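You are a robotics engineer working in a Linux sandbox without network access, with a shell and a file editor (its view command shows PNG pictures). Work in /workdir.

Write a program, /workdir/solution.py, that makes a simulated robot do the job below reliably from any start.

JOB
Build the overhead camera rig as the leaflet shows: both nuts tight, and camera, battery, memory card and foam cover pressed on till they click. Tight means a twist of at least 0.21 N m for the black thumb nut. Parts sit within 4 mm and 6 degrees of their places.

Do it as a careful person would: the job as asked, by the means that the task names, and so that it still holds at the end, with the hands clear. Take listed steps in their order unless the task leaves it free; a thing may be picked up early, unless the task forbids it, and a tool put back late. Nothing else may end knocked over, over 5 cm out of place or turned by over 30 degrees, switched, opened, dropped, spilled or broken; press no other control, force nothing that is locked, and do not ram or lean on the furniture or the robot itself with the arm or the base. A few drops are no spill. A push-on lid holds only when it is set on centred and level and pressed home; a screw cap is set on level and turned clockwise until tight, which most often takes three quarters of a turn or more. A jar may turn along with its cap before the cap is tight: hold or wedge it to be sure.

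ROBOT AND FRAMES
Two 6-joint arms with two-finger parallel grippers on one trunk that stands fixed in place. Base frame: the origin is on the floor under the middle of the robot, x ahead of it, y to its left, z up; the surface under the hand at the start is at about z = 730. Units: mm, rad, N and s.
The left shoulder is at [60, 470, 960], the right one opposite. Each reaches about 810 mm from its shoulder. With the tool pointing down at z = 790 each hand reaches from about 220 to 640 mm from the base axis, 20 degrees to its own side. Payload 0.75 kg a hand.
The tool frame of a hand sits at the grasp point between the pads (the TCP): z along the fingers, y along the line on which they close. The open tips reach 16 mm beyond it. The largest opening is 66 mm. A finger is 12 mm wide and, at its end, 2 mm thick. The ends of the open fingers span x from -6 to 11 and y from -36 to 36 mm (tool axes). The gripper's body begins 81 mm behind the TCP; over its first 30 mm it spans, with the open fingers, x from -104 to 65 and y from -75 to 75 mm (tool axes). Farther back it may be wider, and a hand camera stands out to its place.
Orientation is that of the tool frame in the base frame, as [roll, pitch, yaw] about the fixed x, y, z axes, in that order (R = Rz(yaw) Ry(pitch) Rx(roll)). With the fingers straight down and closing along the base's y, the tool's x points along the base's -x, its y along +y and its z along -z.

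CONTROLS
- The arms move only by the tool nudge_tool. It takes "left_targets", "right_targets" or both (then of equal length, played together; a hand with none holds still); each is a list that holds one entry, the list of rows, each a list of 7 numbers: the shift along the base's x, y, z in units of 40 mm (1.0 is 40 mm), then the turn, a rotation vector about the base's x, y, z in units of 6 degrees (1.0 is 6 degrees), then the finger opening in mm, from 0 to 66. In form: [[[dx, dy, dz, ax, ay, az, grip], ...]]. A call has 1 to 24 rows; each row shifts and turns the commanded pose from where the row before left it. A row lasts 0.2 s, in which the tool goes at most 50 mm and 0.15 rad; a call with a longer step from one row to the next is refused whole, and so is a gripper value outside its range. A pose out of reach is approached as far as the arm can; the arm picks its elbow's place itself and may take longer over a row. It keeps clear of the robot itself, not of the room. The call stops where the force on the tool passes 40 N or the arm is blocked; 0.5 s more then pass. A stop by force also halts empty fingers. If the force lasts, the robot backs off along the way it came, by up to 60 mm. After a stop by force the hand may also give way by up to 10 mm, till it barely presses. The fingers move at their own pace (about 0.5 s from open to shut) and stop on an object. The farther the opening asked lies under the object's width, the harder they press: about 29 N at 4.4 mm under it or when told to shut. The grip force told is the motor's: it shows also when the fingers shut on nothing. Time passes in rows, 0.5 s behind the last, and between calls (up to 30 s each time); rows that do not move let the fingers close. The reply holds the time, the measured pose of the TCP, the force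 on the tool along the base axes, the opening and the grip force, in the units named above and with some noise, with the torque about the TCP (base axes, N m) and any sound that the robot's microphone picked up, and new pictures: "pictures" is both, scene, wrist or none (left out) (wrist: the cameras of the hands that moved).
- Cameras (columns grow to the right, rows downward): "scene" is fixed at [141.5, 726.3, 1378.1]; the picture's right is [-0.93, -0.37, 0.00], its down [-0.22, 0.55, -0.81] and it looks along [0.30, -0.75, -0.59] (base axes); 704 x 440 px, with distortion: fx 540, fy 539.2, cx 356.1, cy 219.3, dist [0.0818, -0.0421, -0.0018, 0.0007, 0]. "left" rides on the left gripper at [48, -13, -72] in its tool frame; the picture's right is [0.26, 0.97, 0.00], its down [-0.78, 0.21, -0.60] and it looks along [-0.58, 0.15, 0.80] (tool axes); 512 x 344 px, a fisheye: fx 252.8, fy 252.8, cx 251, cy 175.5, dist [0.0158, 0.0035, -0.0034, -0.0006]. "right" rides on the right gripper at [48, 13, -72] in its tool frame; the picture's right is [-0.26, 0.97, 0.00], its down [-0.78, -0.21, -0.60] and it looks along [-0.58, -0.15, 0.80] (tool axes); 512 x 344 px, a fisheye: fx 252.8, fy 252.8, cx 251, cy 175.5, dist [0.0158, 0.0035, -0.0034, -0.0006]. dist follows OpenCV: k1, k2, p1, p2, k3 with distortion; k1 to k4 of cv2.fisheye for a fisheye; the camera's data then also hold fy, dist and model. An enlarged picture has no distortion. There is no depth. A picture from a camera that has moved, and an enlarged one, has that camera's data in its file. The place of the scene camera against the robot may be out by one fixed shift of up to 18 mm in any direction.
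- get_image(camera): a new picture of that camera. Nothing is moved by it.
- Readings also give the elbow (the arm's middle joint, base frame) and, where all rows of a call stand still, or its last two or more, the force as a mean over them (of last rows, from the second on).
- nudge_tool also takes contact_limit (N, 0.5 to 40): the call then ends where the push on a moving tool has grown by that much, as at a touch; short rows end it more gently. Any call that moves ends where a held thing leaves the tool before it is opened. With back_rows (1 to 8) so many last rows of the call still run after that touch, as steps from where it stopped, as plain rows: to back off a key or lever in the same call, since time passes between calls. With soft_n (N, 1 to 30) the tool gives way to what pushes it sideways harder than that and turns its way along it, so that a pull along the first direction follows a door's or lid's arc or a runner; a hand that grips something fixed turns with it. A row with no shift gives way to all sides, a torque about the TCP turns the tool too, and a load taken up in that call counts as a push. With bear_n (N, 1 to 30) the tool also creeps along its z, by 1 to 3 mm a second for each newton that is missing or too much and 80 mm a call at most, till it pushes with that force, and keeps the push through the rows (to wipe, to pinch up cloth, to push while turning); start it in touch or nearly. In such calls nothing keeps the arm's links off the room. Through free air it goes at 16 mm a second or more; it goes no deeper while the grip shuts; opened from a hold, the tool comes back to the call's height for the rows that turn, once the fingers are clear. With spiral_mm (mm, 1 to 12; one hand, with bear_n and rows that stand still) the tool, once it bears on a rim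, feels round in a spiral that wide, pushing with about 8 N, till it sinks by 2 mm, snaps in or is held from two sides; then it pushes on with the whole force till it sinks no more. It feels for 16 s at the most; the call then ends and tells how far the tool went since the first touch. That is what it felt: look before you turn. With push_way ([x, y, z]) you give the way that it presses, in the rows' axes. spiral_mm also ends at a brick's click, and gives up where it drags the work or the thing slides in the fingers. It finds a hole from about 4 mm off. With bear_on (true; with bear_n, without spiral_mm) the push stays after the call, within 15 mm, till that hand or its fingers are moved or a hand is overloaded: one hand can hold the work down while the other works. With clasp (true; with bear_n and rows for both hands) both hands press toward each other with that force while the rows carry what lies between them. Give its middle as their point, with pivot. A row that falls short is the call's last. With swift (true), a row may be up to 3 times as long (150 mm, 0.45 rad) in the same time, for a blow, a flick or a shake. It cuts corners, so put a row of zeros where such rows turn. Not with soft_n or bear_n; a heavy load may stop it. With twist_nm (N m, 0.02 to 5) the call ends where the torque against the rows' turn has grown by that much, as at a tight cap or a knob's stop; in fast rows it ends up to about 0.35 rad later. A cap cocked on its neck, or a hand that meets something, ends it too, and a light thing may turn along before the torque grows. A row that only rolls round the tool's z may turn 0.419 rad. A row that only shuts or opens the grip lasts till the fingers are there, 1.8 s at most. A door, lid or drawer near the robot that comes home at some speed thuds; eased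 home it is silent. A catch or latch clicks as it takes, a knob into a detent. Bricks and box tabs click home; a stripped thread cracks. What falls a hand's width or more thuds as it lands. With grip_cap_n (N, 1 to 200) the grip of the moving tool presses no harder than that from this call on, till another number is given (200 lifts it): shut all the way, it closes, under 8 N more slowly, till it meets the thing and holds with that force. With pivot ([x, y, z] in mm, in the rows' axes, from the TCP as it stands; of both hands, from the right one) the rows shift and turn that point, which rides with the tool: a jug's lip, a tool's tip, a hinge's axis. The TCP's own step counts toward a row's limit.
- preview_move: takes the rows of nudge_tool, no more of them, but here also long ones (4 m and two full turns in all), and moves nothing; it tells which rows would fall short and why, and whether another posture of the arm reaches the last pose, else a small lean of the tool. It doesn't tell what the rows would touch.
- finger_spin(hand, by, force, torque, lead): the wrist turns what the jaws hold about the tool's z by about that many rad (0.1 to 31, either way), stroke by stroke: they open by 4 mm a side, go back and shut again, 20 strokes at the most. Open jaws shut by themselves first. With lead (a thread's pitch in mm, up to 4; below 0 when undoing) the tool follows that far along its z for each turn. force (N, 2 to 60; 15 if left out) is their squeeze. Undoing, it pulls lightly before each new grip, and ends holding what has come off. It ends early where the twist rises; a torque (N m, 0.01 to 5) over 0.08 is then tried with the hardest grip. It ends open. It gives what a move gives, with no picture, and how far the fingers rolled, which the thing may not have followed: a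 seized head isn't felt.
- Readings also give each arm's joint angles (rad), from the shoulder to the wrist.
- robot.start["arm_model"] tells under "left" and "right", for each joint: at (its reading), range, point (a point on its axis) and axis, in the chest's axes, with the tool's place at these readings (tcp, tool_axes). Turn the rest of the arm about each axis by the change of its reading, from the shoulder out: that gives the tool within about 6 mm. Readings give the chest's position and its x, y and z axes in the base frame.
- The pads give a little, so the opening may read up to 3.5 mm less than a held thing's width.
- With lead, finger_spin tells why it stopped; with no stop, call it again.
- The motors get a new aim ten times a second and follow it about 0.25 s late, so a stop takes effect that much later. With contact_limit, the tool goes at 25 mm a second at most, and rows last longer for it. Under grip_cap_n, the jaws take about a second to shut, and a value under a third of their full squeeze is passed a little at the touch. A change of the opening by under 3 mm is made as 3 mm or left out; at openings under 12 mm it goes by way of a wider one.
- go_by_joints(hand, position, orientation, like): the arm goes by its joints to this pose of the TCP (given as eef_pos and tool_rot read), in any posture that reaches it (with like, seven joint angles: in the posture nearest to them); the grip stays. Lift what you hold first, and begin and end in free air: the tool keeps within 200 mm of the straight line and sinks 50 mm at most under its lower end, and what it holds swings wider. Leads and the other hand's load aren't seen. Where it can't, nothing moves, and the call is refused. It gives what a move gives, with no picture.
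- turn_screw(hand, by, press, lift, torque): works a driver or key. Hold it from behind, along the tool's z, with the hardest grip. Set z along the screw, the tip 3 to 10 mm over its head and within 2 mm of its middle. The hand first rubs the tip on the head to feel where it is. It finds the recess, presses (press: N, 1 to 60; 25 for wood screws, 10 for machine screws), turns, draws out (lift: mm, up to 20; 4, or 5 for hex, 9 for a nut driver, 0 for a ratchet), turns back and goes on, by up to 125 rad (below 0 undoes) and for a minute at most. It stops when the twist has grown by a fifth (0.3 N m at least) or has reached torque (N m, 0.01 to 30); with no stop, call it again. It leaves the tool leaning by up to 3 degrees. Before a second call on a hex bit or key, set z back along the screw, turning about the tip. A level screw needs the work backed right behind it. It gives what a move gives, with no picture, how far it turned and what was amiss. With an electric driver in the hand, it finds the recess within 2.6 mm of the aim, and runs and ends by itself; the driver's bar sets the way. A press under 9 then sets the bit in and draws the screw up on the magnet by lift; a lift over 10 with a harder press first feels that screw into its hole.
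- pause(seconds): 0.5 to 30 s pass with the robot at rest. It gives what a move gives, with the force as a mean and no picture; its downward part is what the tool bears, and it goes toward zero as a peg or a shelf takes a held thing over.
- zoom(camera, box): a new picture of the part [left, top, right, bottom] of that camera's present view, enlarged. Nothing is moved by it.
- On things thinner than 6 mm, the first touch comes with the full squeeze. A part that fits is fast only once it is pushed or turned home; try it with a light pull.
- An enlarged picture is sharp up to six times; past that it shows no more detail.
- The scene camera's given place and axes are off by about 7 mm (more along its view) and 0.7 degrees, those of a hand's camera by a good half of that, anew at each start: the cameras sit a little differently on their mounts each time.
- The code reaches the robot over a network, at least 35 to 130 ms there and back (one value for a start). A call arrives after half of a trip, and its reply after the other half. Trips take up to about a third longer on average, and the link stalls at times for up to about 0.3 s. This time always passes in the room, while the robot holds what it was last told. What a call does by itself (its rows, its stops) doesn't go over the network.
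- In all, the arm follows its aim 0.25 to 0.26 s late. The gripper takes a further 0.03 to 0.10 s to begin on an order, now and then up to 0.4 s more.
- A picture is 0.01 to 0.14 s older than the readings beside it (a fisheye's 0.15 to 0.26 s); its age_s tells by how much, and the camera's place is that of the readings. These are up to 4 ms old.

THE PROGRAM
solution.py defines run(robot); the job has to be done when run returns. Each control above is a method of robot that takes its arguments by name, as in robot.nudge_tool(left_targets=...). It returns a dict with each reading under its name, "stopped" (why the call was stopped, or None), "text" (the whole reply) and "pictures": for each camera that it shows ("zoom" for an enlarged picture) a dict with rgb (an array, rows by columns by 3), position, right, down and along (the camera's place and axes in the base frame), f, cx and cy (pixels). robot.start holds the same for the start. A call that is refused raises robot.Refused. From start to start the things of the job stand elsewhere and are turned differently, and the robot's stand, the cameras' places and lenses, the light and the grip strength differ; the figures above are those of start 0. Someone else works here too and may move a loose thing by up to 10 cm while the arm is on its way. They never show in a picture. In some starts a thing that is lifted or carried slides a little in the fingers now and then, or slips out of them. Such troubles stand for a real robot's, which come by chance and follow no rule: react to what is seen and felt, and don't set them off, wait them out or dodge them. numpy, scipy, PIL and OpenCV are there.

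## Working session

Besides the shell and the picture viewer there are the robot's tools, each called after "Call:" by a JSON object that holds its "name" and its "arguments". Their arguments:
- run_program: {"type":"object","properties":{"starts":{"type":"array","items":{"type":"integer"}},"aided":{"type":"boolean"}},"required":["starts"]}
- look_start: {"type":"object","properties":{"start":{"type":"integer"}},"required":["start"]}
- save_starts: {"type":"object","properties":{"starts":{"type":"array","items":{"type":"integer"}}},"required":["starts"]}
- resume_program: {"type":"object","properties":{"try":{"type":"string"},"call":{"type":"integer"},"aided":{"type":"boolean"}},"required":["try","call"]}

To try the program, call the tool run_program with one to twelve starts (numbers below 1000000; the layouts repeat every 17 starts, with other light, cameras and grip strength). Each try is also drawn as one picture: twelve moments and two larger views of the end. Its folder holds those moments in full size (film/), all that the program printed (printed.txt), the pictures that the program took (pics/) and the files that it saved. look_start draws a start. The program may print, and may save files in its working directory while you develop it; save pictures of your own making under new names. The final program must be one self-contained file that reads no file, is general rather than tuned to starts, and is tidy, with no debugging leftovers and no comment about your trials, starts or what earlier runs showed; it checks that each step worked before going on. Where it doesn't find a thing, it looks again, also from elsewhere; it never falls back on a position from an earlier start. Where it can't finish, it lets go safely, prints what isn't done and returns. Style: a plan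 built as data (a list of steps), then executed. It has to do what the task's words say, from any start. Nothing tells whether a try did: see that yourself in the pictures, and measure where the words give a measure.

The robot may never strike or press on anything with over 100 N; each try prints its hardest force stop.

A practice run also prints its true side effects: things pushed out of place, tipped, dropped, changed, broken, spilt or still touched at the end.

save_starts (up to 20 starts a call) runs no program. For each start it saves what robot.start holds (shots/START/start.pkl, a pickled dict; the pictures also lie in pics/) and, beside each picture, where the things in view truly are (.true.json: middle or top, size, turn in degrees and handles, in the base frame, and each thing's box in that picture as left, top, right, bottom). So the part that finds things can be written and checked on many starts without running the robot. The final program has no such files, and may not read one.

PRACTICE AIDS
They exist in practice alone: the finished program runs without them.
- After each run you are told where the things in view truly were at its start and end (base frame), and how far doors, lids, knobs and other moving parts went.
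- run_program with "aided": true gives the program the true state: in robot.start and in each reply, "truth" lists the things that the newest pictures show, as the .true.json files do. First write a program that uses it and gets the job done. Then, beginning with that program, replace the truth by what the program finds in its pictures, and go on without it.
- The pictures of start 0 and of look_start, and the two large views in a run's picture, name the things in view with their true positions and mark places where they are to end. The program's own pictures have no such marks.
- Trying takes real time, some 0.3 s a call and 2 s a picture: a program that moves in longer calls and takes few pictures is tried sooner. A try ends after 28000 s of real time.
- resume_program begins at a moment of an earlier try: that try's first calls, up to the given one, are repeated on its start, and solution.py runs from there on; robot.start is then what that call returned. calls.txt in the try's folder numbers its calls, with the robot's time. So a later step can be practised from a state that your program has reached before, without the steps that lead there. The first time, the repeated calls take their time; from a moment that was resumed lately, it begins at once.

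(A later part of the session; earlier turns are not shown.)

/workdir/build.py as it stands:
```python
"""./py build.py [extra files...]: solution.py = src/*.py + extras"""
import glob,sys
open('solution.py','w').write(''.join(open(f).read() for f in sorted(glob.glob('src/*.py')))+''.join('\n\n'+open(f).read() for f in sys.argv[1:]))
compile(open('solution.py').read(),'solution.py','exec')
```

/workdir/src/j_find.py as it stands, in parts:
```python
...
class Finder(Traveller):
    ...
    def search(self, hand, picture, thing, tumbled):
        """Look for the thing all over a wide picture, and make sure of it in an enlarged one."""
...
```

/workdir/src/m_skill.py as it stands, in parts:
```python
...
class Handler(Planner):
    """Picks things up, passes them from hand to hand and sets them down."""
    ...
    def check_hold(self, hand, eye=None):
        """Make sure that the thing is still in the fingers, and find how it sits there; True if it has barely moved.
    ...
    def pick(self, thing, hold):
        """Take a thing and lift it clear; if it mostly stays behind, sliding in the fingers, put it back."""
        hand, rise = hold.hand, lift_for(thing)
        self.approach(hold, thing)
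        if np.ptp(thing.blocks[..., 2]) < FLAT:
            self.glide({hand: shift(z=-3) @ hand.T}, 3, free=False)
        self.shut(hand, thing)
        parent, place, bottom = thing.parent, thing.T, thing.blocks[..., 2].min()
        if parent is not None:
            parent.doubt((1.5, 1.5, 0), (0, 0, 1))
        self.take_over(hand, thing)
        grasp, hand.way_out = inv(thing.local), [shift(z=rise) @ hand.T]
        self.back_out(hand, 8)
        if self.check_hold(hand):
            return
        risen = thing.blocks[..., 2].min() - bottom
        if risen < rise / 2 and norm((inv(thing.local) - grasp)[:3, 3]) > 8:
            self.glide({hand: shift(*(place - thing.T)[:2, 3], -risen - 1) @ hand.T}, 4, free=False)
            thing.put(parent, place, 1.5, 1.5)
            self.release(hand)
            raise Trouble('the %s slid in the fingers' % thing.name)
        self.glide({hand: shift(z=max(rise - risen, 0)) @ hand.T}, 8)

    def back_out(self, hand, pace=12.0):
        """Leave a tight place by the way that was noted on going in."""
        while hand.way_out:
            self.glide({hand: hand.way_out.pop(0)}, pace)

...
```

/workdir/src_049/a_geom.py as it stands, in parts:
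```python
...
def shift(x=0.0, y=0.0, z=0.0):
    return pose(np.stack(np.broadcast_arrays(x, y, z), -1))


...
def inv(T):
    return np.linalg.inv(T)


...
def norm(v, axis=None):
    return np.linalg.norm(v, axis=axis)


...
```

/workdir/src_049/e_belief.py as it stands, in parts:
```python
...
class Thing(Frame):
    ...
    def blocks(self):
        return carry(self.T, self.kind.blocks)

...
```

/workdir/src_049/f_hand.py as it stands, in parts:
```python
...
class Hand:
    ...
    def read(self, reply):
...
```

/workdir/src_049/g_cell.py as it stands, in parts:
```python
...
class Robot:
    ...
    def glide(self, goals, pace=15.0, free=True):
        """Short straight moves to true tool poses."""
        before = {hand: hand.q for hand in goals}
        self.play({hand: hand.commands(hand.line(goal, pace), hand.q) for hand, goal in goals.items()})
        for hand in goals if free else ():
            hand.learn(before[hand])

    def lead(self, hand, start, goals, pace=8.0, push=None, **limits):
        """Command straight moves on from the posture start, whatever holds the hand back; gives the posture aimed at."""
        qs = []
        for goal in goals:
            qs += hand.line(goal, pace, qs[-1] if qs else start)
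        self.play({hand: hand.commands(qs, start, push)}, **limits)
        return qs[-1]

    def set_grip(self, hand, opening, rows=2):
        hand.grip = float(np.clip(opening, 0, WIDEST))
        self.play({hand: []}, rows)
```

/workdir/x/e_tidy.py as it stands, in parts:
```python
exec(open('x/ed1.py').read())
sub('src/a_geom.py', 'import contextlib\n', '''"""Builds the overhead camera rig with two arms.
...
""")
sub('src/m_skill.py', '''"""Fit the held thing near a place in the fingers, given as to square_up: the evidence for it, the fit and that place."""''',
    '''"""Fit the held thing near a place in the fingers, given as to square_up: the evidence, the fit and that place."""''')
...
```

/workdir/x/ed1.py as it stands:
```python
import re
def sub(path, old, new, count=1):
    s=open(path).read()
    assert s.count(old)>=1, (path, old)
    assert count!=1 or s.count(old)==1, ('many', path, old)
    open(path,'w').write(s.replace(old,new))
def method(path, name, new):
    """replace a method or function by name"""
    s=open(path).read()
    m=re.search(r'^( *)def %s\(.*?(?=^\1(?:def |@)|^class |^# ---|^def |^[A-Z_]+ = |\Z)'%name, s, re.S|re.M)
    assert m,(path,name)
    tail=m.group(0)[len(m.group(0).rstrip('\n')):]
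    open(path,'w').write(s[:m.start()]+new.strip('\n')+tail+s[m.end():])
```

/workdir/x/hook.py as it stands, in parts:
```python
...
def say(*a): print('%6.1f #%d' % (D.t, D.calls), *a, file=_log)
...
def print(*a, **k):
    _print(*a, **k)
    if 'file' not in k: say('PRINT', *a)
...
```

View /workdir/runs/050_start148/film.png

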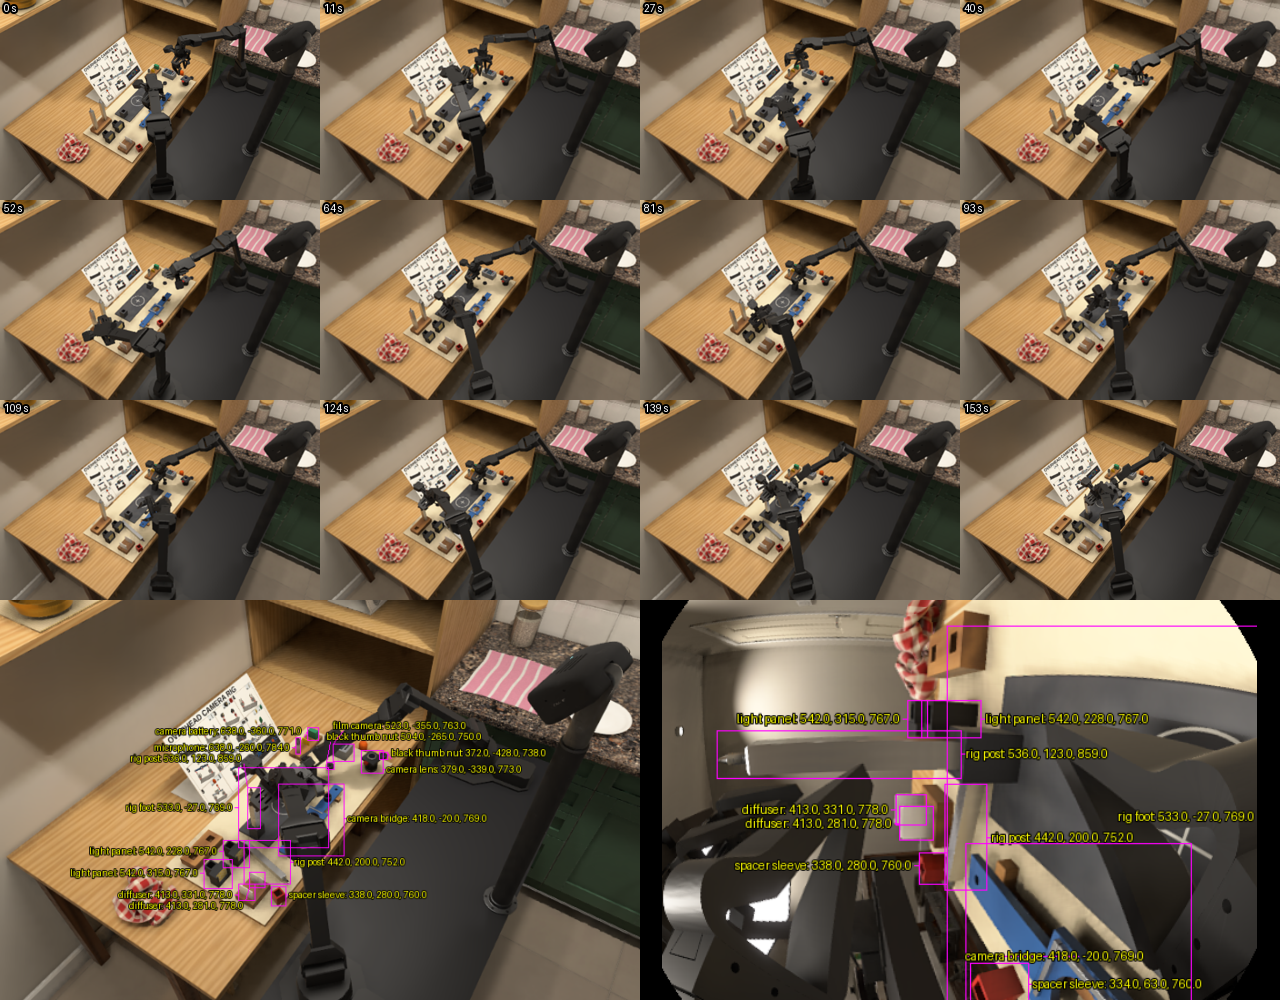

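```bash
cd /workdir && ./py x/ovm.py 3 1 050_start148:63 050_start148:68 049_start148:68; cat src/g_cell.py src/h_look.py
```

```text
# ---------------------------------------------------------------- moving

class Trouble(Exception):
    """Something did not go as planned; the step is to be tried again from a fresh look."""


class Stopped(Trouble):
    """The robot cut a move short."""


class Lost(Exception):
    """The job cannot go on."""


class Robot:
    """The two arms and the things on the table, and the calls that move the arms."""

    def __init__(self, robot):
        self.robot, self.belief = robot, Belief()
        self.hands = [Hand(self.belief, side, robot.start) for side in ('left', 'right')]
        self.left, self.right = self.hands
        self.things, self.clicked, self.setbacks = [], False, 0

    def other(self, hand):
        return self.right if hand is self.left else self.left

    def take(self, reply):
        for hand in self.hands:
            hand.read(reply)
        self.clicked |= 'snap' in reply['text'] or 'click' in reply['text']
        return reply

    def play(self, aims, hold=0, **limits):
        """Command the poses of each hand, one a row, and then keep still for some rows."""
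        count = max(map(len, aims.values()))
        tracks = {hand: [hand.aim, *poses] for hand, poses in aims.items()}
        tracks = {hand: track + track[-1:] * (count + 1 - len(track)) for hand, track in tracks.items()}
        rows = []
        for k in range(count):
            steps = np.array([gap(track[k], track[k + 1]) for track in tracks.values()])
            pieces = int(max(norm(steps[:, :3], 1).max() / 49, norm(steps[:, 3:], 1).max() / 0.148)) + 1
            rows += [steps / pieces] * pieces
        rows = np.array(rows + [np.zeros((len(aims), 6))] * hold)
        rows = np.round(rows / np.r_[[40] * 3, [np.radians(6)] * 3], 7)
        for first in range(0, len(rows), 24):
            reply = self.take(self.robot.nudge_tool(**limits, **{
                hand.side + '_targets': [[[*map(float, row), float(hand.grip)] for row in rows[first:first + 24, i]]]
                for i, hand in enumerate(aims)}))
            if reply['stopped']:
                for hand in aims:
                    hand.adrift = True
                    self.go(hand, hand.q)
                raise Stopped(reply['stopped'])
        for hand, track in tracks.items():
            hand.aim = track[-1]

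    def drive(self, hand, qs):
        """A long move through free air along joint readings: by rows, but by the joints where a posture is singular."""
        awkward = [singular(a) or singular(b) for a, b in zip([hand.q, *qs], qs)]
        for by_joints, indices in itertools.groupby(range(len(qs)), awkward.__getitem__):
            stretch = [qs[k] for k in indices]
            for part in np.array_split(stretch, (len(stretch) + 4) // 5 if by_joints else 1):
                if not (by_joints and self.go(hand, part[-1])):
                    if hand.adrift:
                        self.go(hand, hand.q)
                    self.play({hand: hand.commands(part, hand.q)}, 1)
                if norm(gap(hand.T, hand.frames(part[-1])[-1])[:3]) > 35 or np.abs(hand.q - part[-1]).max() > 0.3:
                    hand.adrift = True
                    raise Trouble('the %s arm did not get where it was sent' % hand.side)
        hand.learn(qs[max(len(qs) - 4, 0)])

    def go(self, hand, q):
        """Give the arm an absolute command to go by its joints to q, so that its commanded pose is known; False if refused."""
        hand.way = np.zeros(6)
        aim, like = hand.command(q), np.insert(q * hand.senses, 2, 0)
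        try:
            self.take(self.robot.go_by_joints(hand=hand.side, position=aim[:3, 3].tolist(), like=like.tolist(),
                                              orientation=Rotation.from_matrix(aim[:3, :3]).as_euler('xyz').tolist()))
        except self.robot.Refused:
            hand.aim = hand.command(hand.q) if hand.adrift else hand.aim
            return False
        hand.aim, hand.adrift = aim, False
        return True

    def glide(self, goals, pace=15.0, free=True):
        """Short straight moves to true tool poses."""
        before = {hand: hand.q for hand in goals}
        self.play({hand: hand.commands(hand.line(goal, pace), hand.q) for hand, goal in goals.items()})
        for hand in goals if free else ():
            hand.learn(before[hand])

    def lead(self, hand, start, goals, pace=8.0, push=None, **limits):
        """Command straight moves on from the posture start, whatever holds the hand back; gives the posture aimed at."""
        qs = []
        for goal in goals:
            qs += hand.line(goal, pace, qs[-1] if qs else start)
        self.play({hand: hand.commands(qs, start, push)}, **limits)
        return qs[-1]

    def set_grip(self, hand, opening, rows=2):
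        hand.grip = float(np.clip(opening, 0, WIDEST))
        self.play({hand: []}, rows)


# ---------------------------------------------------------------- looking

GOOD_FIT, TWIN_MARGIN = 0.45, 0.06
TABLE_Z, BOARD_Z = 730.0, 742.0


def is_low(blocks):
    return blocks[..., 2].max(-1) < BOARD_Z + 33


class Watcher(Robot):
    """Takes pictures with the hands' cameras and fits the things' shapes to them."""

    def add(self, name, kind):
        self.things.append(Thing(self.belief, name, kind))
        return self.things[-1]

    def snap(self, hand, points=None, margin=12):
        """An enlarged picture that holds the given points of the base frame; without points, the widest one."""
        low, high = np.zeros(2), hand.view_size
        if points is not None:
            pixels = np.clip(hand.pixels(carry(inv(hand.camera.T), points)), low, high)
            low, high = pixels.min(0) - margin, pixels.max(0) + margin
        size = int(np.clip((high - low).max(), 70, hand.view_size[1] - 4))
        left, top = np.clip((low + high - size) / 2, 1, hand.view_size - size - 1).astype(int).tolist()
        view = self.robot.zoom(camera=hand.side, box=[left, top, left + size, top + size])['pictures']['zoom']
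        hand.read_view(view)
        return Picture(view)

    def screen(self, picture, hand, sought, grounds=()):
        """Tell the picture what may hide the things sought; of the grounds that they may lie on, only the tall parts do.
        Gives the blocks of all that but the board, which only hides what lies beside it."""
        others = [t for t in self.things if t.known and t not in sought]
        blocks = [t.blocks[~(is_low(t.blocks) & (t in grounds))] for t in others if t.kind is not BOARD]
        blocks += [carry(h.T, finger_blocks(h.opening, 1.2)) for h in self.hands] + [self.other(hand).blocks[8:]]
        slabs = [t.blocks[:1] - (0, 0, 3) for t in others if t.kind is BOARD]
        blocks = carry(inv(hand.camera.T), np.concatenate(slabs + blocks))
        picture.screens = blocks[:, BLOCK_FACES].reshape(-1, 3, 3)
        return blocks[len(slabs):]

    def accept(self, hand, thing, fit):
        """Take a fit into the belief, the less sharply the farther the belief may still have to move."""
        middle = fit.points.mean(0)
        size = 2.5 * np.sqrt(fit.points.var(0).sum())
        surprise = gap(inv(hand.camera.T) @ thing.T, fit.T)
        J = self.belief.jacobian(hand.camera, thing.centre) if isinstance(thing, Thing) else np.zeros((6, len(self.belief.P)))
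        mm, rad = np.sqrt(np.diag(J @ self.belief.P @ J.T).reshape(2, 3).sum(1))
        ray = np.r_[unit(middle), 0, 0, 0] * norm(middle) * 0.3 / size
        blur = np.outer(ray, ray) + spread_of(pose(fit.T[:3, 3]), 0.12 + 0.02 * norm(surprise[:3]) + 1.5 * mm * rad,
                                              np.degrees(0.2 / size + 0.03 * norm(surprise[3:]) + 1.5 * rad ** 2), middle)
        self.belief.update(thing, hand.camera, fit.T, fit.information, fit.pull, blur)

    def match(self, hand, picture, thing, mm=0.4):
        """Fit the thing near where it is believed to be, give or take so many mm more; None if too little of it would show."""
        self.screen(picture, hand, [thing])
        prior = inv(hand.camera.T) @ thing.T
        if not picture.shows(thing.shape, prior) or (thing is hand.holds and hand.blind):
            return None
        spread = self.belief.spread(thing, hand.camera)
        spread += spread_of(prior, mm, 0.3, carry(prior, thing.shape.centre))
        fit = picture.fit(thing.shape, prior, 2 * spread)
        off = gap(prior, fit.T)
        return Fit(prior) if len(fit.points) < 20 or off @ np.linalg.solve(spread, off) > 45 else fit

    def sight(self, hand, picture, thing, enough=GOOD_FIT):
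        """True if the thing is seen near where it is believed to be, False if it is missing, None if it would not show."""
        fit, enough = self.match(hand, picture, thing), enough - 0.06 * (thing.built and self.setbacks > 0)
        if fit is not None and fit.score > enough:
            self.accept(hand, thing, fit)
        return fit and bool(fit.score > enough)

    def tell_apart(self, hand, picture, thing):
        """Believe a loose thing to lie in a look-alike pose if that fits the picture clearly better."""
        believed, worth = thing.local, []
        for twin in (SAME, *thing.kind.twins) if len(thing.kind.twins) else ():
            thing.local = believed @ twin
            fit = self.match(hand, picture, thing, 2.5)
            score = fit.score + picture.mark_bonus(thing.kind, fit.T) if fit else 0
            worth.append((score + TWIN_MARGIN * (twin is SAME), thing.local))
        thing.local = max(worth, key=lambda entry: entry[0], default=(0, believed))[1]
        if thing.local[:3, :3].ravel() @ believed[:3, :3].ravel() < 2:
            thing.put(None, thing.local, 3, 2)

    def look(self, hand, things, points=None):
        """Take a picture of the things, or of the given points, and sight each of them in it."""
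        if points is None:
            points = np.concatenate([thing.blocks.reshape(-1, 3) for thing in things])
        picture = self.snap(hand, points)
        return [self.sight(hand, picture, thing) for thing in things]

    def check_mount(self, hand):
        """Find how the camera sits on the gripper from a picture of the fingers."""
        shape = finger_shape(hand.opening)
        picture = self.snap(hand, carry(hand.T, shape.corners), 25)
        fit = picture.fit(shape, inv(hand.camera.local), 2 * self.belief.spread(hand, hand.camera))
        if fit.score > GOOD_FIT:
            self.accept(hand, hand, fit)
        return fit.score > GOOD_FIT
```

View /workdir/v/m1.png

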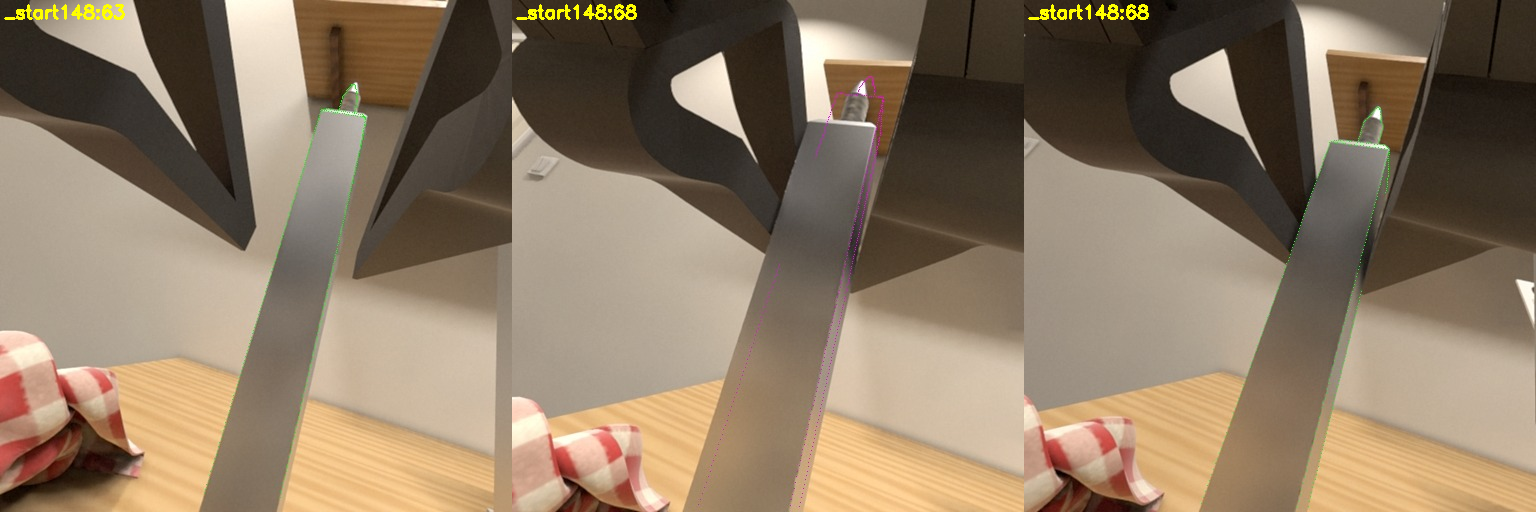

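```bash
cd /workdir && cat > x/t_hold.py <<'EOF'
import glob,re,sys
import numpy as np
n=0
for d in sorted(glob.glob('runs/04[4689]_*')+glob.glob('runs/05*')):
    try: L=open(d+'/log.txt').read().splitlines()
    except: continue
    state=None
    for i,l in enumerate(L):
        m=re.search(r'  pick (.*?) at .*?: (.*)',l)
        if m: state=('pick',m.group(1),m.group(2)); shut=None
        elif 'hand_over' in l: state=None
        elif state and '  shut ' in l: shut=float(l.split('shut ')[1].split()[0])
        elif state and '  hold ' in l and shut is not None:
            n+=1
            m=re.search(r'open ([\d.]+) (.*?) ?moved (\[.*?\]) (\[.*?\])',l)
            op=float(m.group(1)); sc=[float(x) for x in m.group(2).split()]
            rot=np.array(m.group(3)[1:-1].split(),float); tr=np.array(m.group(4)[1:-1].split(),float)
            if abs(op-shut)>0.9 or (sc and max(sc)<0.5) or np.linalg.norm(tr)>5 or np.linalg.norm(rot)>7:
                nxt=[x.split('PRINT')[1][:60] for x in L[i+1:i+14] if 'PRINT' in x]
                print(d[5:],l.split()[1] if '#' in l.split()[1] else l.split()[0],state[1],state[2][:16],'shut',shut,'now',op,'best',max(sc) if sc else None,rot,tr,nxt[:1])
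            state=None
        elif state and 'PRINT' in l and shut is not None:
            print(d[5:],l.split()[1],state[1],state[2][:16],'shut',shut,'--',l.split('PRINT')[1][:70]); state=None; n+=1
print(n)
EOF
./py x/t_hold.py
```

```text
044_start104 #267 light panel left tilt 53 at  shut 29.4 now 29.4 best 0.49 [ 0. -0.  0.] [-0.  0.  0.] [' trouble: the light panel does not show in the fingers']
044_start104 #370 light panel right tilt 68 at shut 29.7 now 29.7 best 0.57 [ -0.1 -29.4  -0. ] [ 1.   0.2 -3.5] [' trouble: the light panel is not as it was thought to be']
044_start104 #415 light panel right tilt 60 at shut 29.4 now 29.4 best 0.56 [ -0.5 -14.5   0. ] [-1.1  0.1 -2.2] [' trouble: the light panel is not as it was thought to be']
044_start111 #311 light panel left tilt 0 at [ shut 57.2 now 57.2 best 0.44 [ 0.2 -0.1  0. ] [ 0.3  0.1 -0.1] []
044_start111 #329 light panel right tilt 68 at shut 29.5 now 29.5 best 0.59 [ 0.1 12.4 -0.1] [-0.   0.2  1.7] [' trouble: the light panel is not as it was thought to be']
044_start111 #389 light panel right tilt 45 at shut 29.5 now 29.5 best 0.55 [ 0.1 29.   0.1] [-1.9  0.3  4. ] [' trouble: the light panel has moved in the fingers']
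046_start113 #964 foam cover right tilt 53 at shut 22.1 now 22.1 best 0.77 [ 0.  -7.5 -0. ] [ 0.2  3.3 -1.4] []
048_start128 #845 battery right tilt 68 at shut 17.0 now 17.0 best 0.78 [-0.4  0.7 -0.3] [-3.4  0.2 -3.7] []
048_start131 #294 light panel left tilt 8 at [ shut 57.1 now 58.5 best None [0. 0. 0.] [0. 0. 0.] [' trouble: the light panel has slipped out']
048_start131 #985 foam cover right tilt 30 at shut 21.8 now 21.8 best 0.45 [-0.1 -0.2  0. ] [-1.3  2.3  2.5] [' trouble: the foam cover has moved in the fingers']
048_start132 #898 foam cover right tilt -52 a shut 21.9 now 22.1 best 0.72 [ 0.1 12.5  0.2] [ 0.4  2.9 -2.3] []
048_start134 #218 sleeve right tilt 60 at shut 29.0 now 29.0 best 0.88 [-0.1  0.2  0.3] [ 2.   0.2 15.5] []
048_start135 #158 sleeve left tilt 60 at  shut 29.0 now 29.0 best 0.82 [ 0.2  0.8 -0.1] [ 1.   0.2 19.1] [' trouble: the sleeve has moved in the fingers']
048_start135 #562 bridge right tilt 38 at shut 12.2 now 12.2 best 0.72 [-0.  -0.9  0.2] [-0.2 -8.5 -0.6] []
049_start142 #750 camera right tilt -30 a shut 55.8 now 55.5 best 0.84 [-0.   0.2  0. ] [ 0.1 -1.9 19.8] [' trouble: stopped in row 10 (right hand): the held thing lef']
049_start148 #68 post left tilt 75 at  shut 19.2 now 18.2 best 0.86 [ 1.3 -2.6  0.8] [ 7.7  0.  38.4] []
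049_start148 #323 light panel left tilt 8 at [ shut 57.2 now 58.7 best None [0. 0. 0.] [0. 0. 0.] [' trouble: the light panel has slipped out']
049_start148 #1041 foam cover right tilt 30 at shut 22.2 now 22.2 best 0.47 [-0.1 -0.9  0. ] [-0.9  1.   0.4] []
049_start149 #914 microphone right tilt 23 at shut 16.7 now 16.7 best 0.77 [-0.9 -0.6  0.4] [ 0.2  0.8 25.6] [' trouble: stopped in row 4 (right hand): the held thing left']
049_start152 #946 foam cover right tilt -45 a shut 17.8 now 17.8 best 0.61 [-0.3  2.1 -0.3] [-1.1  4.2 -3.3] []
050_start148 #68 post left tilt 75 at  shut 19.3 now 15.8 best 0.37 [ 0.8  0.3 -1.3] [ 1.2 -2.   1.7] [' trouble: stopped in row 11 (left hand): the held thing left']
829
```

```bash
cd /workdir && sed -i 's/abs(op-shut)>0.9 or .*:$/abs(op-shut)>0.35:/' x/t_hold.py && ./py x/t_hold.py | cut -c1-150; cat > x/e51.py <<'EOF'
exec(open('x/ed1.py').read())
sub('src/m_skill.py','''        """Take a thing and lift it clear; if it mostly stays behind, sliding in the fingers, put it back."""''',
'''        """Take a thing and lift it clear. If it works the fingers apart or together, or is seen to stay mostly behind,
        it has slid in them, and is put back by feel."""''')
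sub('src/m_skill.py','''        grasp, hand.way_out = inv(thing.local), [shift(z=rise) @ hand.T]
        self.back_out(hand, 8)
        if self.check_hold(hand):
            return
        risen = thing.blocks[..., 2].min() - bottom
        if risen < rise / 2 and norm((inv(thing.local) - grasp)[:3, 3]) > 8:
            self.glide({hand: shift(*(place - thing.T)[:2, 3], -risen - 1) @ hand.T}, 4, free=False)
''','''        grasp, opening, hand.way_out = inv(thing.local), hand.opening, [shift(z=rise) @ hand.T]
        self.back_out(hand, 8)
        worked = hand.gripping and abs(hand.opening - opening) > 0.9
        if not worked and self.check_hold(hand):
            return
        risen = thing.blocks[..., 2].min() - bottom
        if worked or risen < rise / 2 and norm((inv(thing.local) - grasp)[:3, 3]) > 8:
            with contextlib.suppress(Stopped):
                self.lead(hand, hand.q, [shift(*(place - thing.T)[:2, 3], -risen - 1) @ hand.T], 4, contact_limit=12)
''')
EOF
python3 x/e51.py && echo '{"until": 4, "resume": "runs/049_start148/state/02.pkl"}' > opt.json && ./py build.py x/hook.py
```

```text
048_start124 #483 nut right tilt -45 a shut 28.1 now 29.0 best None [0. 0. 0.] [0. 0. 0.] [' trouble: the nut has slipped out']
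048_start131 #294 light panel left tilt 8 at [ shut 57.1 now 58.5 best None [0. 0. 0.] [0. 0. 0.] [' trouble: the light panel has slipped out']
049_start141 #628 nut right tilt -8 at shut 28.5 now 28.9 best None [0. 0. 0.] [0. 0. 0.] [' trouble: the nut has slipped out']
049_start148 #68 post left tilt 75 at  shut 19.2 now 18.2 best 0.86 [ 1.3 -2.6  0.8] [ 7.7  0.  38.4] []
049_start148 #323 light panel left tilt 8 at [ shut 57.2 now 58.7 best None [0. 0. 0.] [0. 0. 0.] [' trouble: the light panel has slipped out']
050_start148 #68 post left tilt 75 at  shut 19.3 now 15.8 best 0.37 [ 0.8  0.3 -1.3] [ 1.2 -2.   1.7] [' trouble: stopped in row 11 (left hand): the h
829
```

Call:
{"name": "resume_program", "arguments": {"try": "049_start148", "call": 57}}

```text
start 148: the program ran to its end; ended at 167 s after 82 calls; force stops 0; side effects: none; picture: runs/051_start148/film.png
truly, at the start (base frame, mm): rig foot middle [568.0, -20.0, 769.0], turned -90.0 degrees; rig post middle [638.0, 310.0, 854.0], turned -90.0 degrees; spacer sleeve middle [334.0, 63.0, 760.0], turned -18.0 degrees; light panel middle [542.0, 225.0, 767.0], turned 180.0 degrees; diffuser middle [413.0, 331.0, 778.0], turned -90.0 degrees; rig post middle [638.0, 230.0, 854.0], turned -90.0 degrees; spacer sleeve middle [338.0, 280.0, 760.0], turned -110.0 degrees; light panel middle [542.0, 315.0, 767.0], turned 180.0 degrees; diffuser middle [413.0, 281.0, 778.0], turned -90.0 degrees; camera bridge middle [418.0, -20.0, 769.0], turned -90.0 degrees; camera lens middle [379.0, -339.0, 773.0], turned 171.0 degrees; microphone middle [638.0, -260.0, 784.0], turned -90.0 degrees; black thumb nut middle [372.0, -428.0, 738.0], turned 139.0 degrees; black thumb nut middle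 [504.0, -265.0, 750.0], turned -135.0 degrees; film camera middle [523.0, -355.0, 763.0], turned 0.0 degrees; camera battery middle [638.0, -360.0, 771.0], turned -90.0 degrees
truly, at the end (base frame, mm): rig foot middle [533.0, -27.0, 769.0], turned -91.0 degrees; rig post middle [536.0, 123.0, 859.0], turned -91.0 degrees; spacer sleeve middle [334.0, 63.0, 760.0], turned -18.0 degrees; light panel middle [542.0, 225.0, 767.0], turned 180.0 degrees; diffuser middle [413.0, 331.0, 778.0], turned -90.0 degrees; rig post middle [531.0, -177.0, 859.0], turned 179.0 degrees; spacer sleeve middle [338.0, 280.0, 760.0], turned -110.0 degrees; light panel middle [542.0, 315.0, 767.0], turned 180.0 degrees; diffuser middle [413.0, 281.0, 778.0], turned -90.0 degrees; camera bridge middle [418.0, -20.0, 769.0], turned -90.0 degrees; camera lens middle [379.0, -339.0, 773.0], turned 171.0 degrees; microphone middle [638.0, -260.0, 784.0], turned -90.0 degrees; black thumb nut middle [372.0, -428.0, 738.0], turned 139.0 degrees; black thumb nut middle [504.0, -265.0, 750.0], turned -135.0 degrees; film camera middle [523.0, -355.0, 763.0], turned 0.0 degrees; camera battery middle [638.0, -360.0, 771.0], turned -90.0 degrees
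```

```bash
cd /workdir && head -16 runs/051_start148/log.txt | cut -c1-190
```

```text
  77.6 #57 STEP 2 left post cpu 1
  77.6 #57   pick post at [641.1 303.8 747.5]: left tilt 75 at [  0.   0. 120.] w20 cost 0.2
  81.0 #59     go l q4 -0.23 err [ 1.2 -1.5 -4.3] dq [-0.    0.01 -0.01 -0.01  0.01  0.01]
  83.0 #60     drive l 14 err [2.4 0.2 1.4]
  83.0 #61     look l post 0.82 (1.8,0.2)
  84.0 #62     glide l err [0.3 0.4 0.9 0.1 0.1 0.2] F [-0.8  1.6  1.7]
  84.0 #63     look l post 0.82 (0.5,0.2)
  85.5 #64     glide l err [-0.5 -0.5  1.  -0.2 -0.3  0.3] F [-2.7  1.   1. ]
  87.1 #65     shut 19.2 (w 20) force 32.9
  88.9 #66     glide l err [ 0.5 -0.5 -1.4  0.2  0.2 -0. ] F [ 2.2 -0.2 -3.1]
  88.9 #67     hold l open 19.2 0.88 0.88 0.88 0.88 0.87 moved [ 0.3 -0.1  0.6] [-0.  -0.1 -0.6]
  88.9 #67   insert left tilt 75 at [  0.4  -0.1 120.3] w20 cost 0.2
  92.2 #68     drive l 10 err [0.2 1.1 2.1]
  99.1 #70     drive r 27 err [-0.4  1.2  3.7]
  99.1 #72     hold l open 19.2 0.85 0.85 0.85 0.85 0.85 0.79 0.78 0.78 0.78 0.79 moved [-0.2 -0.4 -0.6] [-1.3  0.1 -0.4]
  99.1 #73     look l post 0.81 (1.9,0.6)
```

```bash
cd /workdir && cat x/inject.py; ls x
```

```text
class INJ: armed = False; steps = None; rng = None; unfound = 0
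_mount, _drive, _carry_out = Fitter.mount, Robot.drive, carry_out
def mount(self, step):
    if INJ.steps is None:
        INJ.rng = np.random.default_rng(int(abs(self.robot.start['left_eef_pos'][0]) * 10) + int(abs(self.robot.start['right_eef_pos'][2]) * 10) * 7919)
        INJ.steps = OPT.get('drops') or [int(INJ.rng.choice([2, 3, 4, 5, 6, 7, 8, 8, 9, 9])), int(INJ.rng.choice([10, 11, 13, 15, 16, 17, 18, 19, 20]))]
        say('INJECT', INJ.steps)
    k = [s.name for s in PLAN].index(step.name) + 2
    if k in INJ.steps: INJ.steps.remove(k); INJ.armed = True; INJ.unfound = 0
    try: return _mount(self, step)
    except Trouble as e:
        INJ.unfound += 'does not show in its place' in str(e)
        if INJ.unfound >= 2: INJ.unfound = 0; raise Lost('not found')
        raise
def drive(self, hand, qs):
    if INJ.armed and hand.holds and len(qs) >= 4:
        INJ.armed = False; k = min(int(INJ.rng.integers(5, 13)), len(qs) - 2); grip = hand.grip
        _drive(self, hand, qs[:k]); say('DROP', hand.holds.name, r1(hand.holds.centre), 'row', k, 'of', len(qs))
        hand.grip = min(hand.hold.width + 16, 66)
        try: _drive(self, hand, qs[k:k + 3])
        except Stopped: pass
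        self.set_grip(hand, grip, 4)
        raise Stopped('injected')
    return _drive(self, hand, qs)
def carry_out(rig, action, *a):
    if a and any(b not in rig.built for b in a[0].bases): say('SKIPPED', a[0].name); return
    try: return _carry_out(rig, action, *a)
    except Lost as e:
        say('GAVE UP', a and a[0].name, e); _print('gave up', a and a[0].name)
        os.makedirs('state', exist_ok=True); Saver(open('state/%d.pkl' % (100 + D.calls), 'wb')).dump((rig, 0, D.calls, D.t))
        if not a or (a[0].kind in (POST, BRIDGE)): raise
        for t in rig.things:
            if t.kind is a[0].kind and not t.built and not t.known: t.built = True
        with contextlib.suppress(Trouble): rig.recover(0)
_lose = Handler.lose
def lose(self, thing): say('  lose', thing.name); _lose(self, thing)
_plan = Planner.plan
def plan(self, thing, *a):
    t = time.process_time(); r = _plan(self, thing, *a); say('  plan', thing.name, '%.1f' % r[0], r[1], 'cpu %.0f' % (time.process_time() - t))
    if r[0] > 40: Saver(open('state/%d.pkl' % (100 + D.calls), 'wb')).dump((self, 0, D.calls, D.t))
    return r
Fitter.mount, Robot.drive, Handler.lose, Planner.plan = mount, drive, lose, plan
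ATTEMPTS = 8
def print(*a, **k):
    if 'file' in k: _print(*a, **k)
    else: say('PRINT', *a)
a1.py
a10.py
a11.py
a12.py
a13.py
a14.py
a15.py
a16.py
a2.py
a3.py
a4.py
a5.py
a6.py
a7.py
a8.py
a9.py
b3.sh
cal.py
calib.pkl
crop.py
e1.py
e2.py
e3.py
e51.py
e_50.py
e_51.py
e_52.py
e_53.py
e_fine.py
e_k.py
e_nut.py
e_parts.py
e_rep.py
e_tidy.py
ed1.py
ed2.py
ed3.py
ed4.py
ed5.py
ed6.py
exp_foam.py
fix.py
foam.pkl
held.py
hook.py
ideal.py
inject.py
items.py
k.py
kin.py
lag.py
lag2.py
lib0.py
m1.py
m2.py
m3.py
mem.py
n1.py
n2.py
n3.py
n4.py
n5.py
o1.txt
o2.txt
ov.py
ovm.py
p1.py
probe.py
q.py
rp.py
scatter.py
sh.py
st.py
t1.py
t2.py
t3.py
t4.py
t5.py
t6.py
t7.py
t_a.py
t_aside.py
t_b.py
t_b16.py
t_b17.py
t_blk.py
t_brd.py
t_c.py
t_cal.py
t_dplan.py
t_f.py
t_flip.py
t_flip2.py
t_flip3.py
t_foam.py
t_foam2.py
t_g.py
t_hold.py
t_hold2.py
t_lag3.py
t_miss.py
t_n1.py
t_n2.py
t_n3.py
t_n4.py
t_nut.py
t_pan.py
t_pr.py
t_pr2.py
t_prior.py
t_ptw.py
t_r.py
t_sc.py
t_search.py
t_sv.py
t_tab.py
t_tab2.py
t_tq.py
t_tw.py
t_w114.py
t_w115.py
t_x.py
true3.py
tw.py
unused.py
why.py
```

```bash
cd /workdir && cat > x/inj2.py <<'EOF'
class J: n = 0; mode = None
_pick, _back = Handler.pick, Handler.back_out
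def pick(self, thing, hold):
    J.n += 1; J.mode = {1: 'slide', 3: 'fake', 5: 'half'}.get(J.n)
    return _pick(self, thing, hold)
def back_out(self, hand, pace=12.0):
    mode, J.mode = (J.mode, None) if hand.holds else (None, J.mode)
    if mode in ('slide', 'half'):
        grip = hand.grip; goal = hand.way_out[0]
        hand.grip = hand.hold.width + 3
        with contextlib.suppress(Stopped): self.set_grip(hand, hand.grip, 3)
        self.glide({hand: shift(z=-8 if mode == 'half' else 0) @ goal}, 8); self.set_grip(hand, grip, 4); say('INJECTED slide')
    _back(self, hand, pace)
    if mode == 'fake': hand.opening -= 1.5; say('INJECTED opening')
Handler.pick, Handler.back_out = pick, back_out
EOF
echo '{"until": 5, "resume": "runs/049_start148/state/02.pkl"}' > opt.json && ./py build.py x/hook.py x/inj2.py
```

```text
(no output)
```

Call:
{"name": "resume_program", "arguments": {"try": "049_start148", "call": 57}}

```text
start 148: the program ran to its end; ended at 267 s after 165 calls; force stops 0; side effects: none; picture: runs/052_start148/film.png
truly, at the start (base frame, mm): rig foot middle [568.0, -20.0, 769.0], turned -90.0 degrees; rig post middle [638.0, 310.0, 854.0], turned -90.0 degrees; spacer sleeve middle [334.0, 63.0, 760.0], turned -18.0 degrees; light panel middle [542.0, 225.0, 767.0], turned 180.0 degrees; diffuser middle [413.0, 331.0, 778.0], turned -90.0 degrees; rig post middle [638.0, 230.0, 854.0], turned -90.0 degrees; spacer sleeve middle [338.0, 280.0, 760.0], turned -110.0 degrees; light panel middle [542.0, 315.0, 767.0], turned 180.0 degrees; diffuser middle [413.0, 281.0, 778.0], turned -90.0 degrees; camera bridge middle [418.0, -20.0, 769.0], turned -90.0 degrees; camera lens middle [379.0, -339.0, 773.0],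 turned 171.0 degrees; microphone middle [638.0, -260.0, 784.0], turned -90.0 degrees; black thumb nut middle [372.0, -428.0, 738.0], turned 139.0 degrees; black thumb nut middle [504.0, -265.0, 750.0], turned -135.0 degrees; film camera middle [523.0, -355.0, 763.0], turned 0.0 degrees; camera battery middle [638.0, -360.0, 771.0], turned -90.0 degrees
truly, at the end (base frame, mm): rig foot middle [533.0, -27.0, 769.0], turned -91.0 degrees; rig post middle [536.0, 123.0, 859.0], turned -90.0 degrees; spacer sleeve middle [334.0, 63.0, 760.0], turned -18.0 degrees; light panel middle [542.0, 225.0, 767.0], turned 180.0 degrees; diffuser middle [413.0, 331.0, 778.0], turned -90.0 degrees; rig post middle [531.0, -177.0, 859.0], turned 89.0 degrees; spacer sleeve middle [536.0, 122.0, 815.0], turned 90.0 degrees; light panel middle [542.0, 315.0, 767.0], turned 180.0 degrees; diffuser middle [413.0, 281.0, 778.0], turned -90.0 degrees; camera bridge middle [418.0, -20.0, 769.0], turned -90.0 degrees; camera lens middle [379.0, -339.0, 773.0], turned 171.0 degrees; microphone middle [638.0, -260.0, 784.0], turned -90.0 degrees; black thumb nut middle [372.0, -428.0, 738.0], turned 139.0 degrees; black thumb nut middle [504.0, -265.0, 750.0], turned -135.0 degrees; film camera middle [523.0, -355.0, 763.0], turned 0.0 degrees; camera battery middle [638.0, -360.0, 771.0], turned -90.0 degrees
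trouble: the post slid in the fingers
trouble: the post slid in the fingers
trouble: the sleeve slid in the fingers
```

```bash
cd /workdir && grep -n -B4 -A9 "INJECTED" runs/052_start148/log.txt | cut -c1-170
```

```text
7-  84.0 #63     look l post 0.82 (0.3,0.1)
8-  85.5 #64     glide l err [-0.1  0.2  0.9 -0.  -0.1  0.3] F [-2.7  1.   0.9]
9-  87.0 #65     shut 19.2 (w 20) force 32.9
10-  89.8 #67     glide l err [ 1.  -0.4  2.4 -0.2 -0.1 -0.2] F [ 2.8 -1.5 -1.9]
11:  91.4 #68 INJECTED slide
12-  92.2 #69     glide l err [ 0.5  0.2  2.8 -0.2 -0.3 -0. ] F [ 0.7 -0.5  1.1]
13-  92.2 #70     hold l open 19.3 0.45 0.47 0.84 0.84 0.85 0.84 0.84 0.84 0.84 moved [1.5 0.6 0.5] [ 1.2 -0.3 43.6]
14-  93.6 #71     lead1 z 910.3 err [-0.6 -0.4  0.1  0.2  0.  -0.1] F [-3.1  0.8  1.6] M [-0.05  0.02  0.08]
15-  96.0 #73     glide l err [ 1.2  0.1 -1.5  0.3  0.3 -0.1] F [ 2.9 -1.6 -2.1]
16-  96.0 #73 PRINT trouble: the post slid in the fingers
17-  96.0 #73   pick post at [640.7 303.7 747.5]: left tilt 75 at [  0.   0. 120.] w20 cost 0.2
18-  97.6 #74     drive l 3 err [-0.1 -0.  -0.1]
19-  97.6 #75     look l post 0.87 (0.7,3.2)
20-  98.5 #76     glide l err [ 0.9  1.   0.1 -0.1 -0.   0.2] F [ 0.5 -0.2 -0.3]
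--
61- 137.5 #113     look l post 0.89 (0.6,0.1)
62- 139.2 #114     glide l err [-0.7  0.2 -0.4  0.2  0.1  0.2] F [-3.4  1.7 -0.3]
63- 140.8 #115     shut 19.3 (w 20) force 32.5
64- 142.6 #116     glide l err [-0.2  0.7 -3.8  0.3  0.1 -0.1] F [-0.1  0.3 -3.8]
65: 142.6 #116 INJECTED opening
66- 146.0 #117     lead1 z 916.9 err [ 0.1  0.3  3.9  0.  -0.1  0.2] F [ 0.1 -0.7 -0.6] M [0.05 0.09 0.01]
67- 148.8 #119     glide l err [-0.1 -0.8  0.2 -0.1  0.2 -0.1] F [ 3.7 -2.4 -0.1]
68- 148.8 #119 PRINT trouble: the post slid in the fingers
69- 148.8 #119   pick post at [640.4 224.2 747.6]: left tilt 30 at [  0.   0. 145.] w20 cost 0.5
70- 151.7 #120     drive l 3 err [-0.3 -0.2  1.3]
71- 151.7 #121     look l post 0.88 (0.7,0.2)
72- 152.7 #122     glide l err [-0.2  0.1  0.3  0.3  0.  -0.2] F [-3.8  0.9  0.2]
73- 152.7 #123     look l post 0.87 (0.9,0.1)
74- 154.8 #124     glide l err [ 0.3 -0.  -0.   0.1 -0.2  0. ] F [-2.8  2.3  0.1]
--
125- 210.2 #171     look l sleeve 0.89 (0.6,0.1)
126- 212.0 #172     glide l err [-0.8  0.3 -0.6  0.3  0.1  0.3] F [-0.2 -0.6  0.7]
127- 213.6 #173     shut 29.2 (w 30) force 33.1
128- 215.9 #175     glide l err [-0.3  0.3 -1.5 -0.1 -0.1  0. ] F [ 0.6 -3.  -2.2]
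129: 217.5 #176 INJECTED slide
130- 218.5 #177     glide l err [-0.   0.2 -0.  -0.   0.2 -0.1] F [ 0.7 -2.2 -3.1]
131- 218.5 #178     hold l open 29.2 0.46 0.87 0.87 0.87 0.87 0.87 0.87 0.87 0.87 moved [-0.   0.1 -0.2] [ 0.   1.  14.4]
132- 220.7 #179     lead1 z 779.1 err [ 0.3  0.4  1.8  0.1 -0.   0.2] F [-3.9  2.5  8.9] M [0.01 0.1  0.02]
133- 223.4 #181     glide l err [-0.5  0.1 -0.5  0.1  0.1 -0. ] F [ 0.2  0.5 -2.3]
134- 223.4 #181 PRINT trouble: the sleeve slid in the fingers
135- 223.4 #181   pick sleeve at [339.5 277.5 741.7]: left tilt 53 at [ 0.  0. 25.] w30 cost 0.6
136- 224.8 #182     drive l 2 err [-0.5  0.1 -0.9]
137- 224.8 #183     look l sleeve 0.88 (1.2,0.4)
138- 225.8 #184     glide l err [ 0.6 -0.7 -0.3 -0.   0.1  0. ] F [-0.2  0.   1.8]
```

```bash
cd /workdir && for d in runs/046_* runs/049_*; do grep -H "PRINT trouble" $d/log.txt | sed 's/runs\///; s/\/log.txt//; s/PRINT trouble: //; s/; the commanded.*//' | awk '{k=$0; sub(/^[^#]*#[0-9]+ /,"",k); if (k!=p) print; p=k}' | cut -c1-130; done
```

```text
046_start112: 385.9 #300 the light panel is not where it was
046_start112:1023.1 #701 the left nut does not get tight
046_start113:1087.5 #703 the right nut does not get tight
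046_start113:1523.4 #1052 the foam cover does not go in
046_start114: 569.7 #484 stopped in row 13 (right hand): the held thing left the tool
046_start114: 586.9 #493 the nut lies otherwise than it seemed to
046_start114: 916.6 #639 no way is seen to bring the right nut to its place
046_start115: 580.9 #481 no way is seen to bring the bridge to its place
046_start116: 408.2 #342 the left arm did not get where it was sent
046_start116:1136.3 #735 the right nut does not get tight
046_start118: 172.8 #120 stopped in row 10 (right hand): the arm was blocked
046_start118: 176.3 #123 stopped in row 3 (right hand): the arm was blocked
046_start118: 336.4 #264 the post does not go in
046_start119: 484.1 #383 stopped in row 7 (left hand): the held thing left the tool
046_start119: 502.7 #396 the diffuser is not where it was
046_start120:1132.2 #745 the right nut does not get tight
046_start121: 147.1 #109 the post has moved in the fingers
046_start121:1326.3 #844 the right nut does not get tight
046_start121:1363.4 #869 the lens is not where it was
046_start122: 472.0 #383 the left arm did not get where it was sent
046_start123:1253.9 #793 the right nut does not get tight
046_start123:1263.7 #803 the fingers do not get round the right nut
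049_start141: 582.2 #515 the fingers do not get round the nut
049_start141: 608.7 #532 the nut has moved in the fingers
049_start141: 821.0 #628 the nut has slipped out
049_start142: 338.5 #283 stopped in row 12 (left hand): the held thing left the tool
049_start142: 435.1 #349 no way is seen to bring the right light panel to its place
049_start142:1131.9 #752 stopped in row 10 (right hand): the held thing left the tool
049_start142:1275.7 #877 the lens is not as it was thought to be
049_start142:1392.7 #1004 the camera does not go in
049_start142:1410.1 #1016 the camera lies otherwise than it seemed to
049_start142:1557.5 #1163 the camera does not go in
049_start142:1561.4 #1166 stopped in row 5 (left hand): the arm was blocked
049_start142:1672.4 #1287 the camera does not go in
049_start142:1782.0 #1409 stopped in row 7 (left hand): the arm was blocked
049_start142:1918.6 #1549 the camera does not go in
049_start142:2003.6 #1610 the memory card has moved in the fingers
049_start144: 310.1 #265 the light panel has moved in the fingers
049_start144: 372.6 #315 the light panel is not where it was
049_start145: 842.0 #633 the fingers do not get round the right nut
049_start147: 201.9 #157 stopped in row 6 (left hand): the held thing left the tool
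049_start147: 271.7 #216 stopped in row 7 (right hand): the held thing left the tool
049_start148: 129.3 #102 the post is not where it was
049_start148: 387.5 #323 the light panel has slipped out
049_start148: 857.8 #640 stopped in row 12 (right hand): the held thing left the tool
049_start148:1510.0 #1065 the foam cover has slipped out
049_start148:1528.3 #1078 no way is seen to bring the foam cover to its place
049_start149: 269.9 #220 the sleeve has moved in the fingers
049_start149: 623.0 #522 the nut is not where it was
049_start149:1190.2 #790 the lens is not as it was thought to be
049_start149:1337.2 #916 stopped in row 4 (right hand): the held thing left the tool
049_start149:1387.7 #944 the microphone is nowhere to be seen
049_start151:1130.4 #765 the lens is not as it was thought to be
```

```bash
cd /workdir && sed "s#^OPT = json.load.*#OPT = {'until': 21, 'cap': 2300}#" x/hook.py > x/hook_nofile.py && ./py build.py x/hook_nofile.py && grep -n "^OPT" solution.py && rm -rf src_053 && cp -r src src_053
```

```text
2560:OPT = {'until': 21, 'cap': 2300}
```

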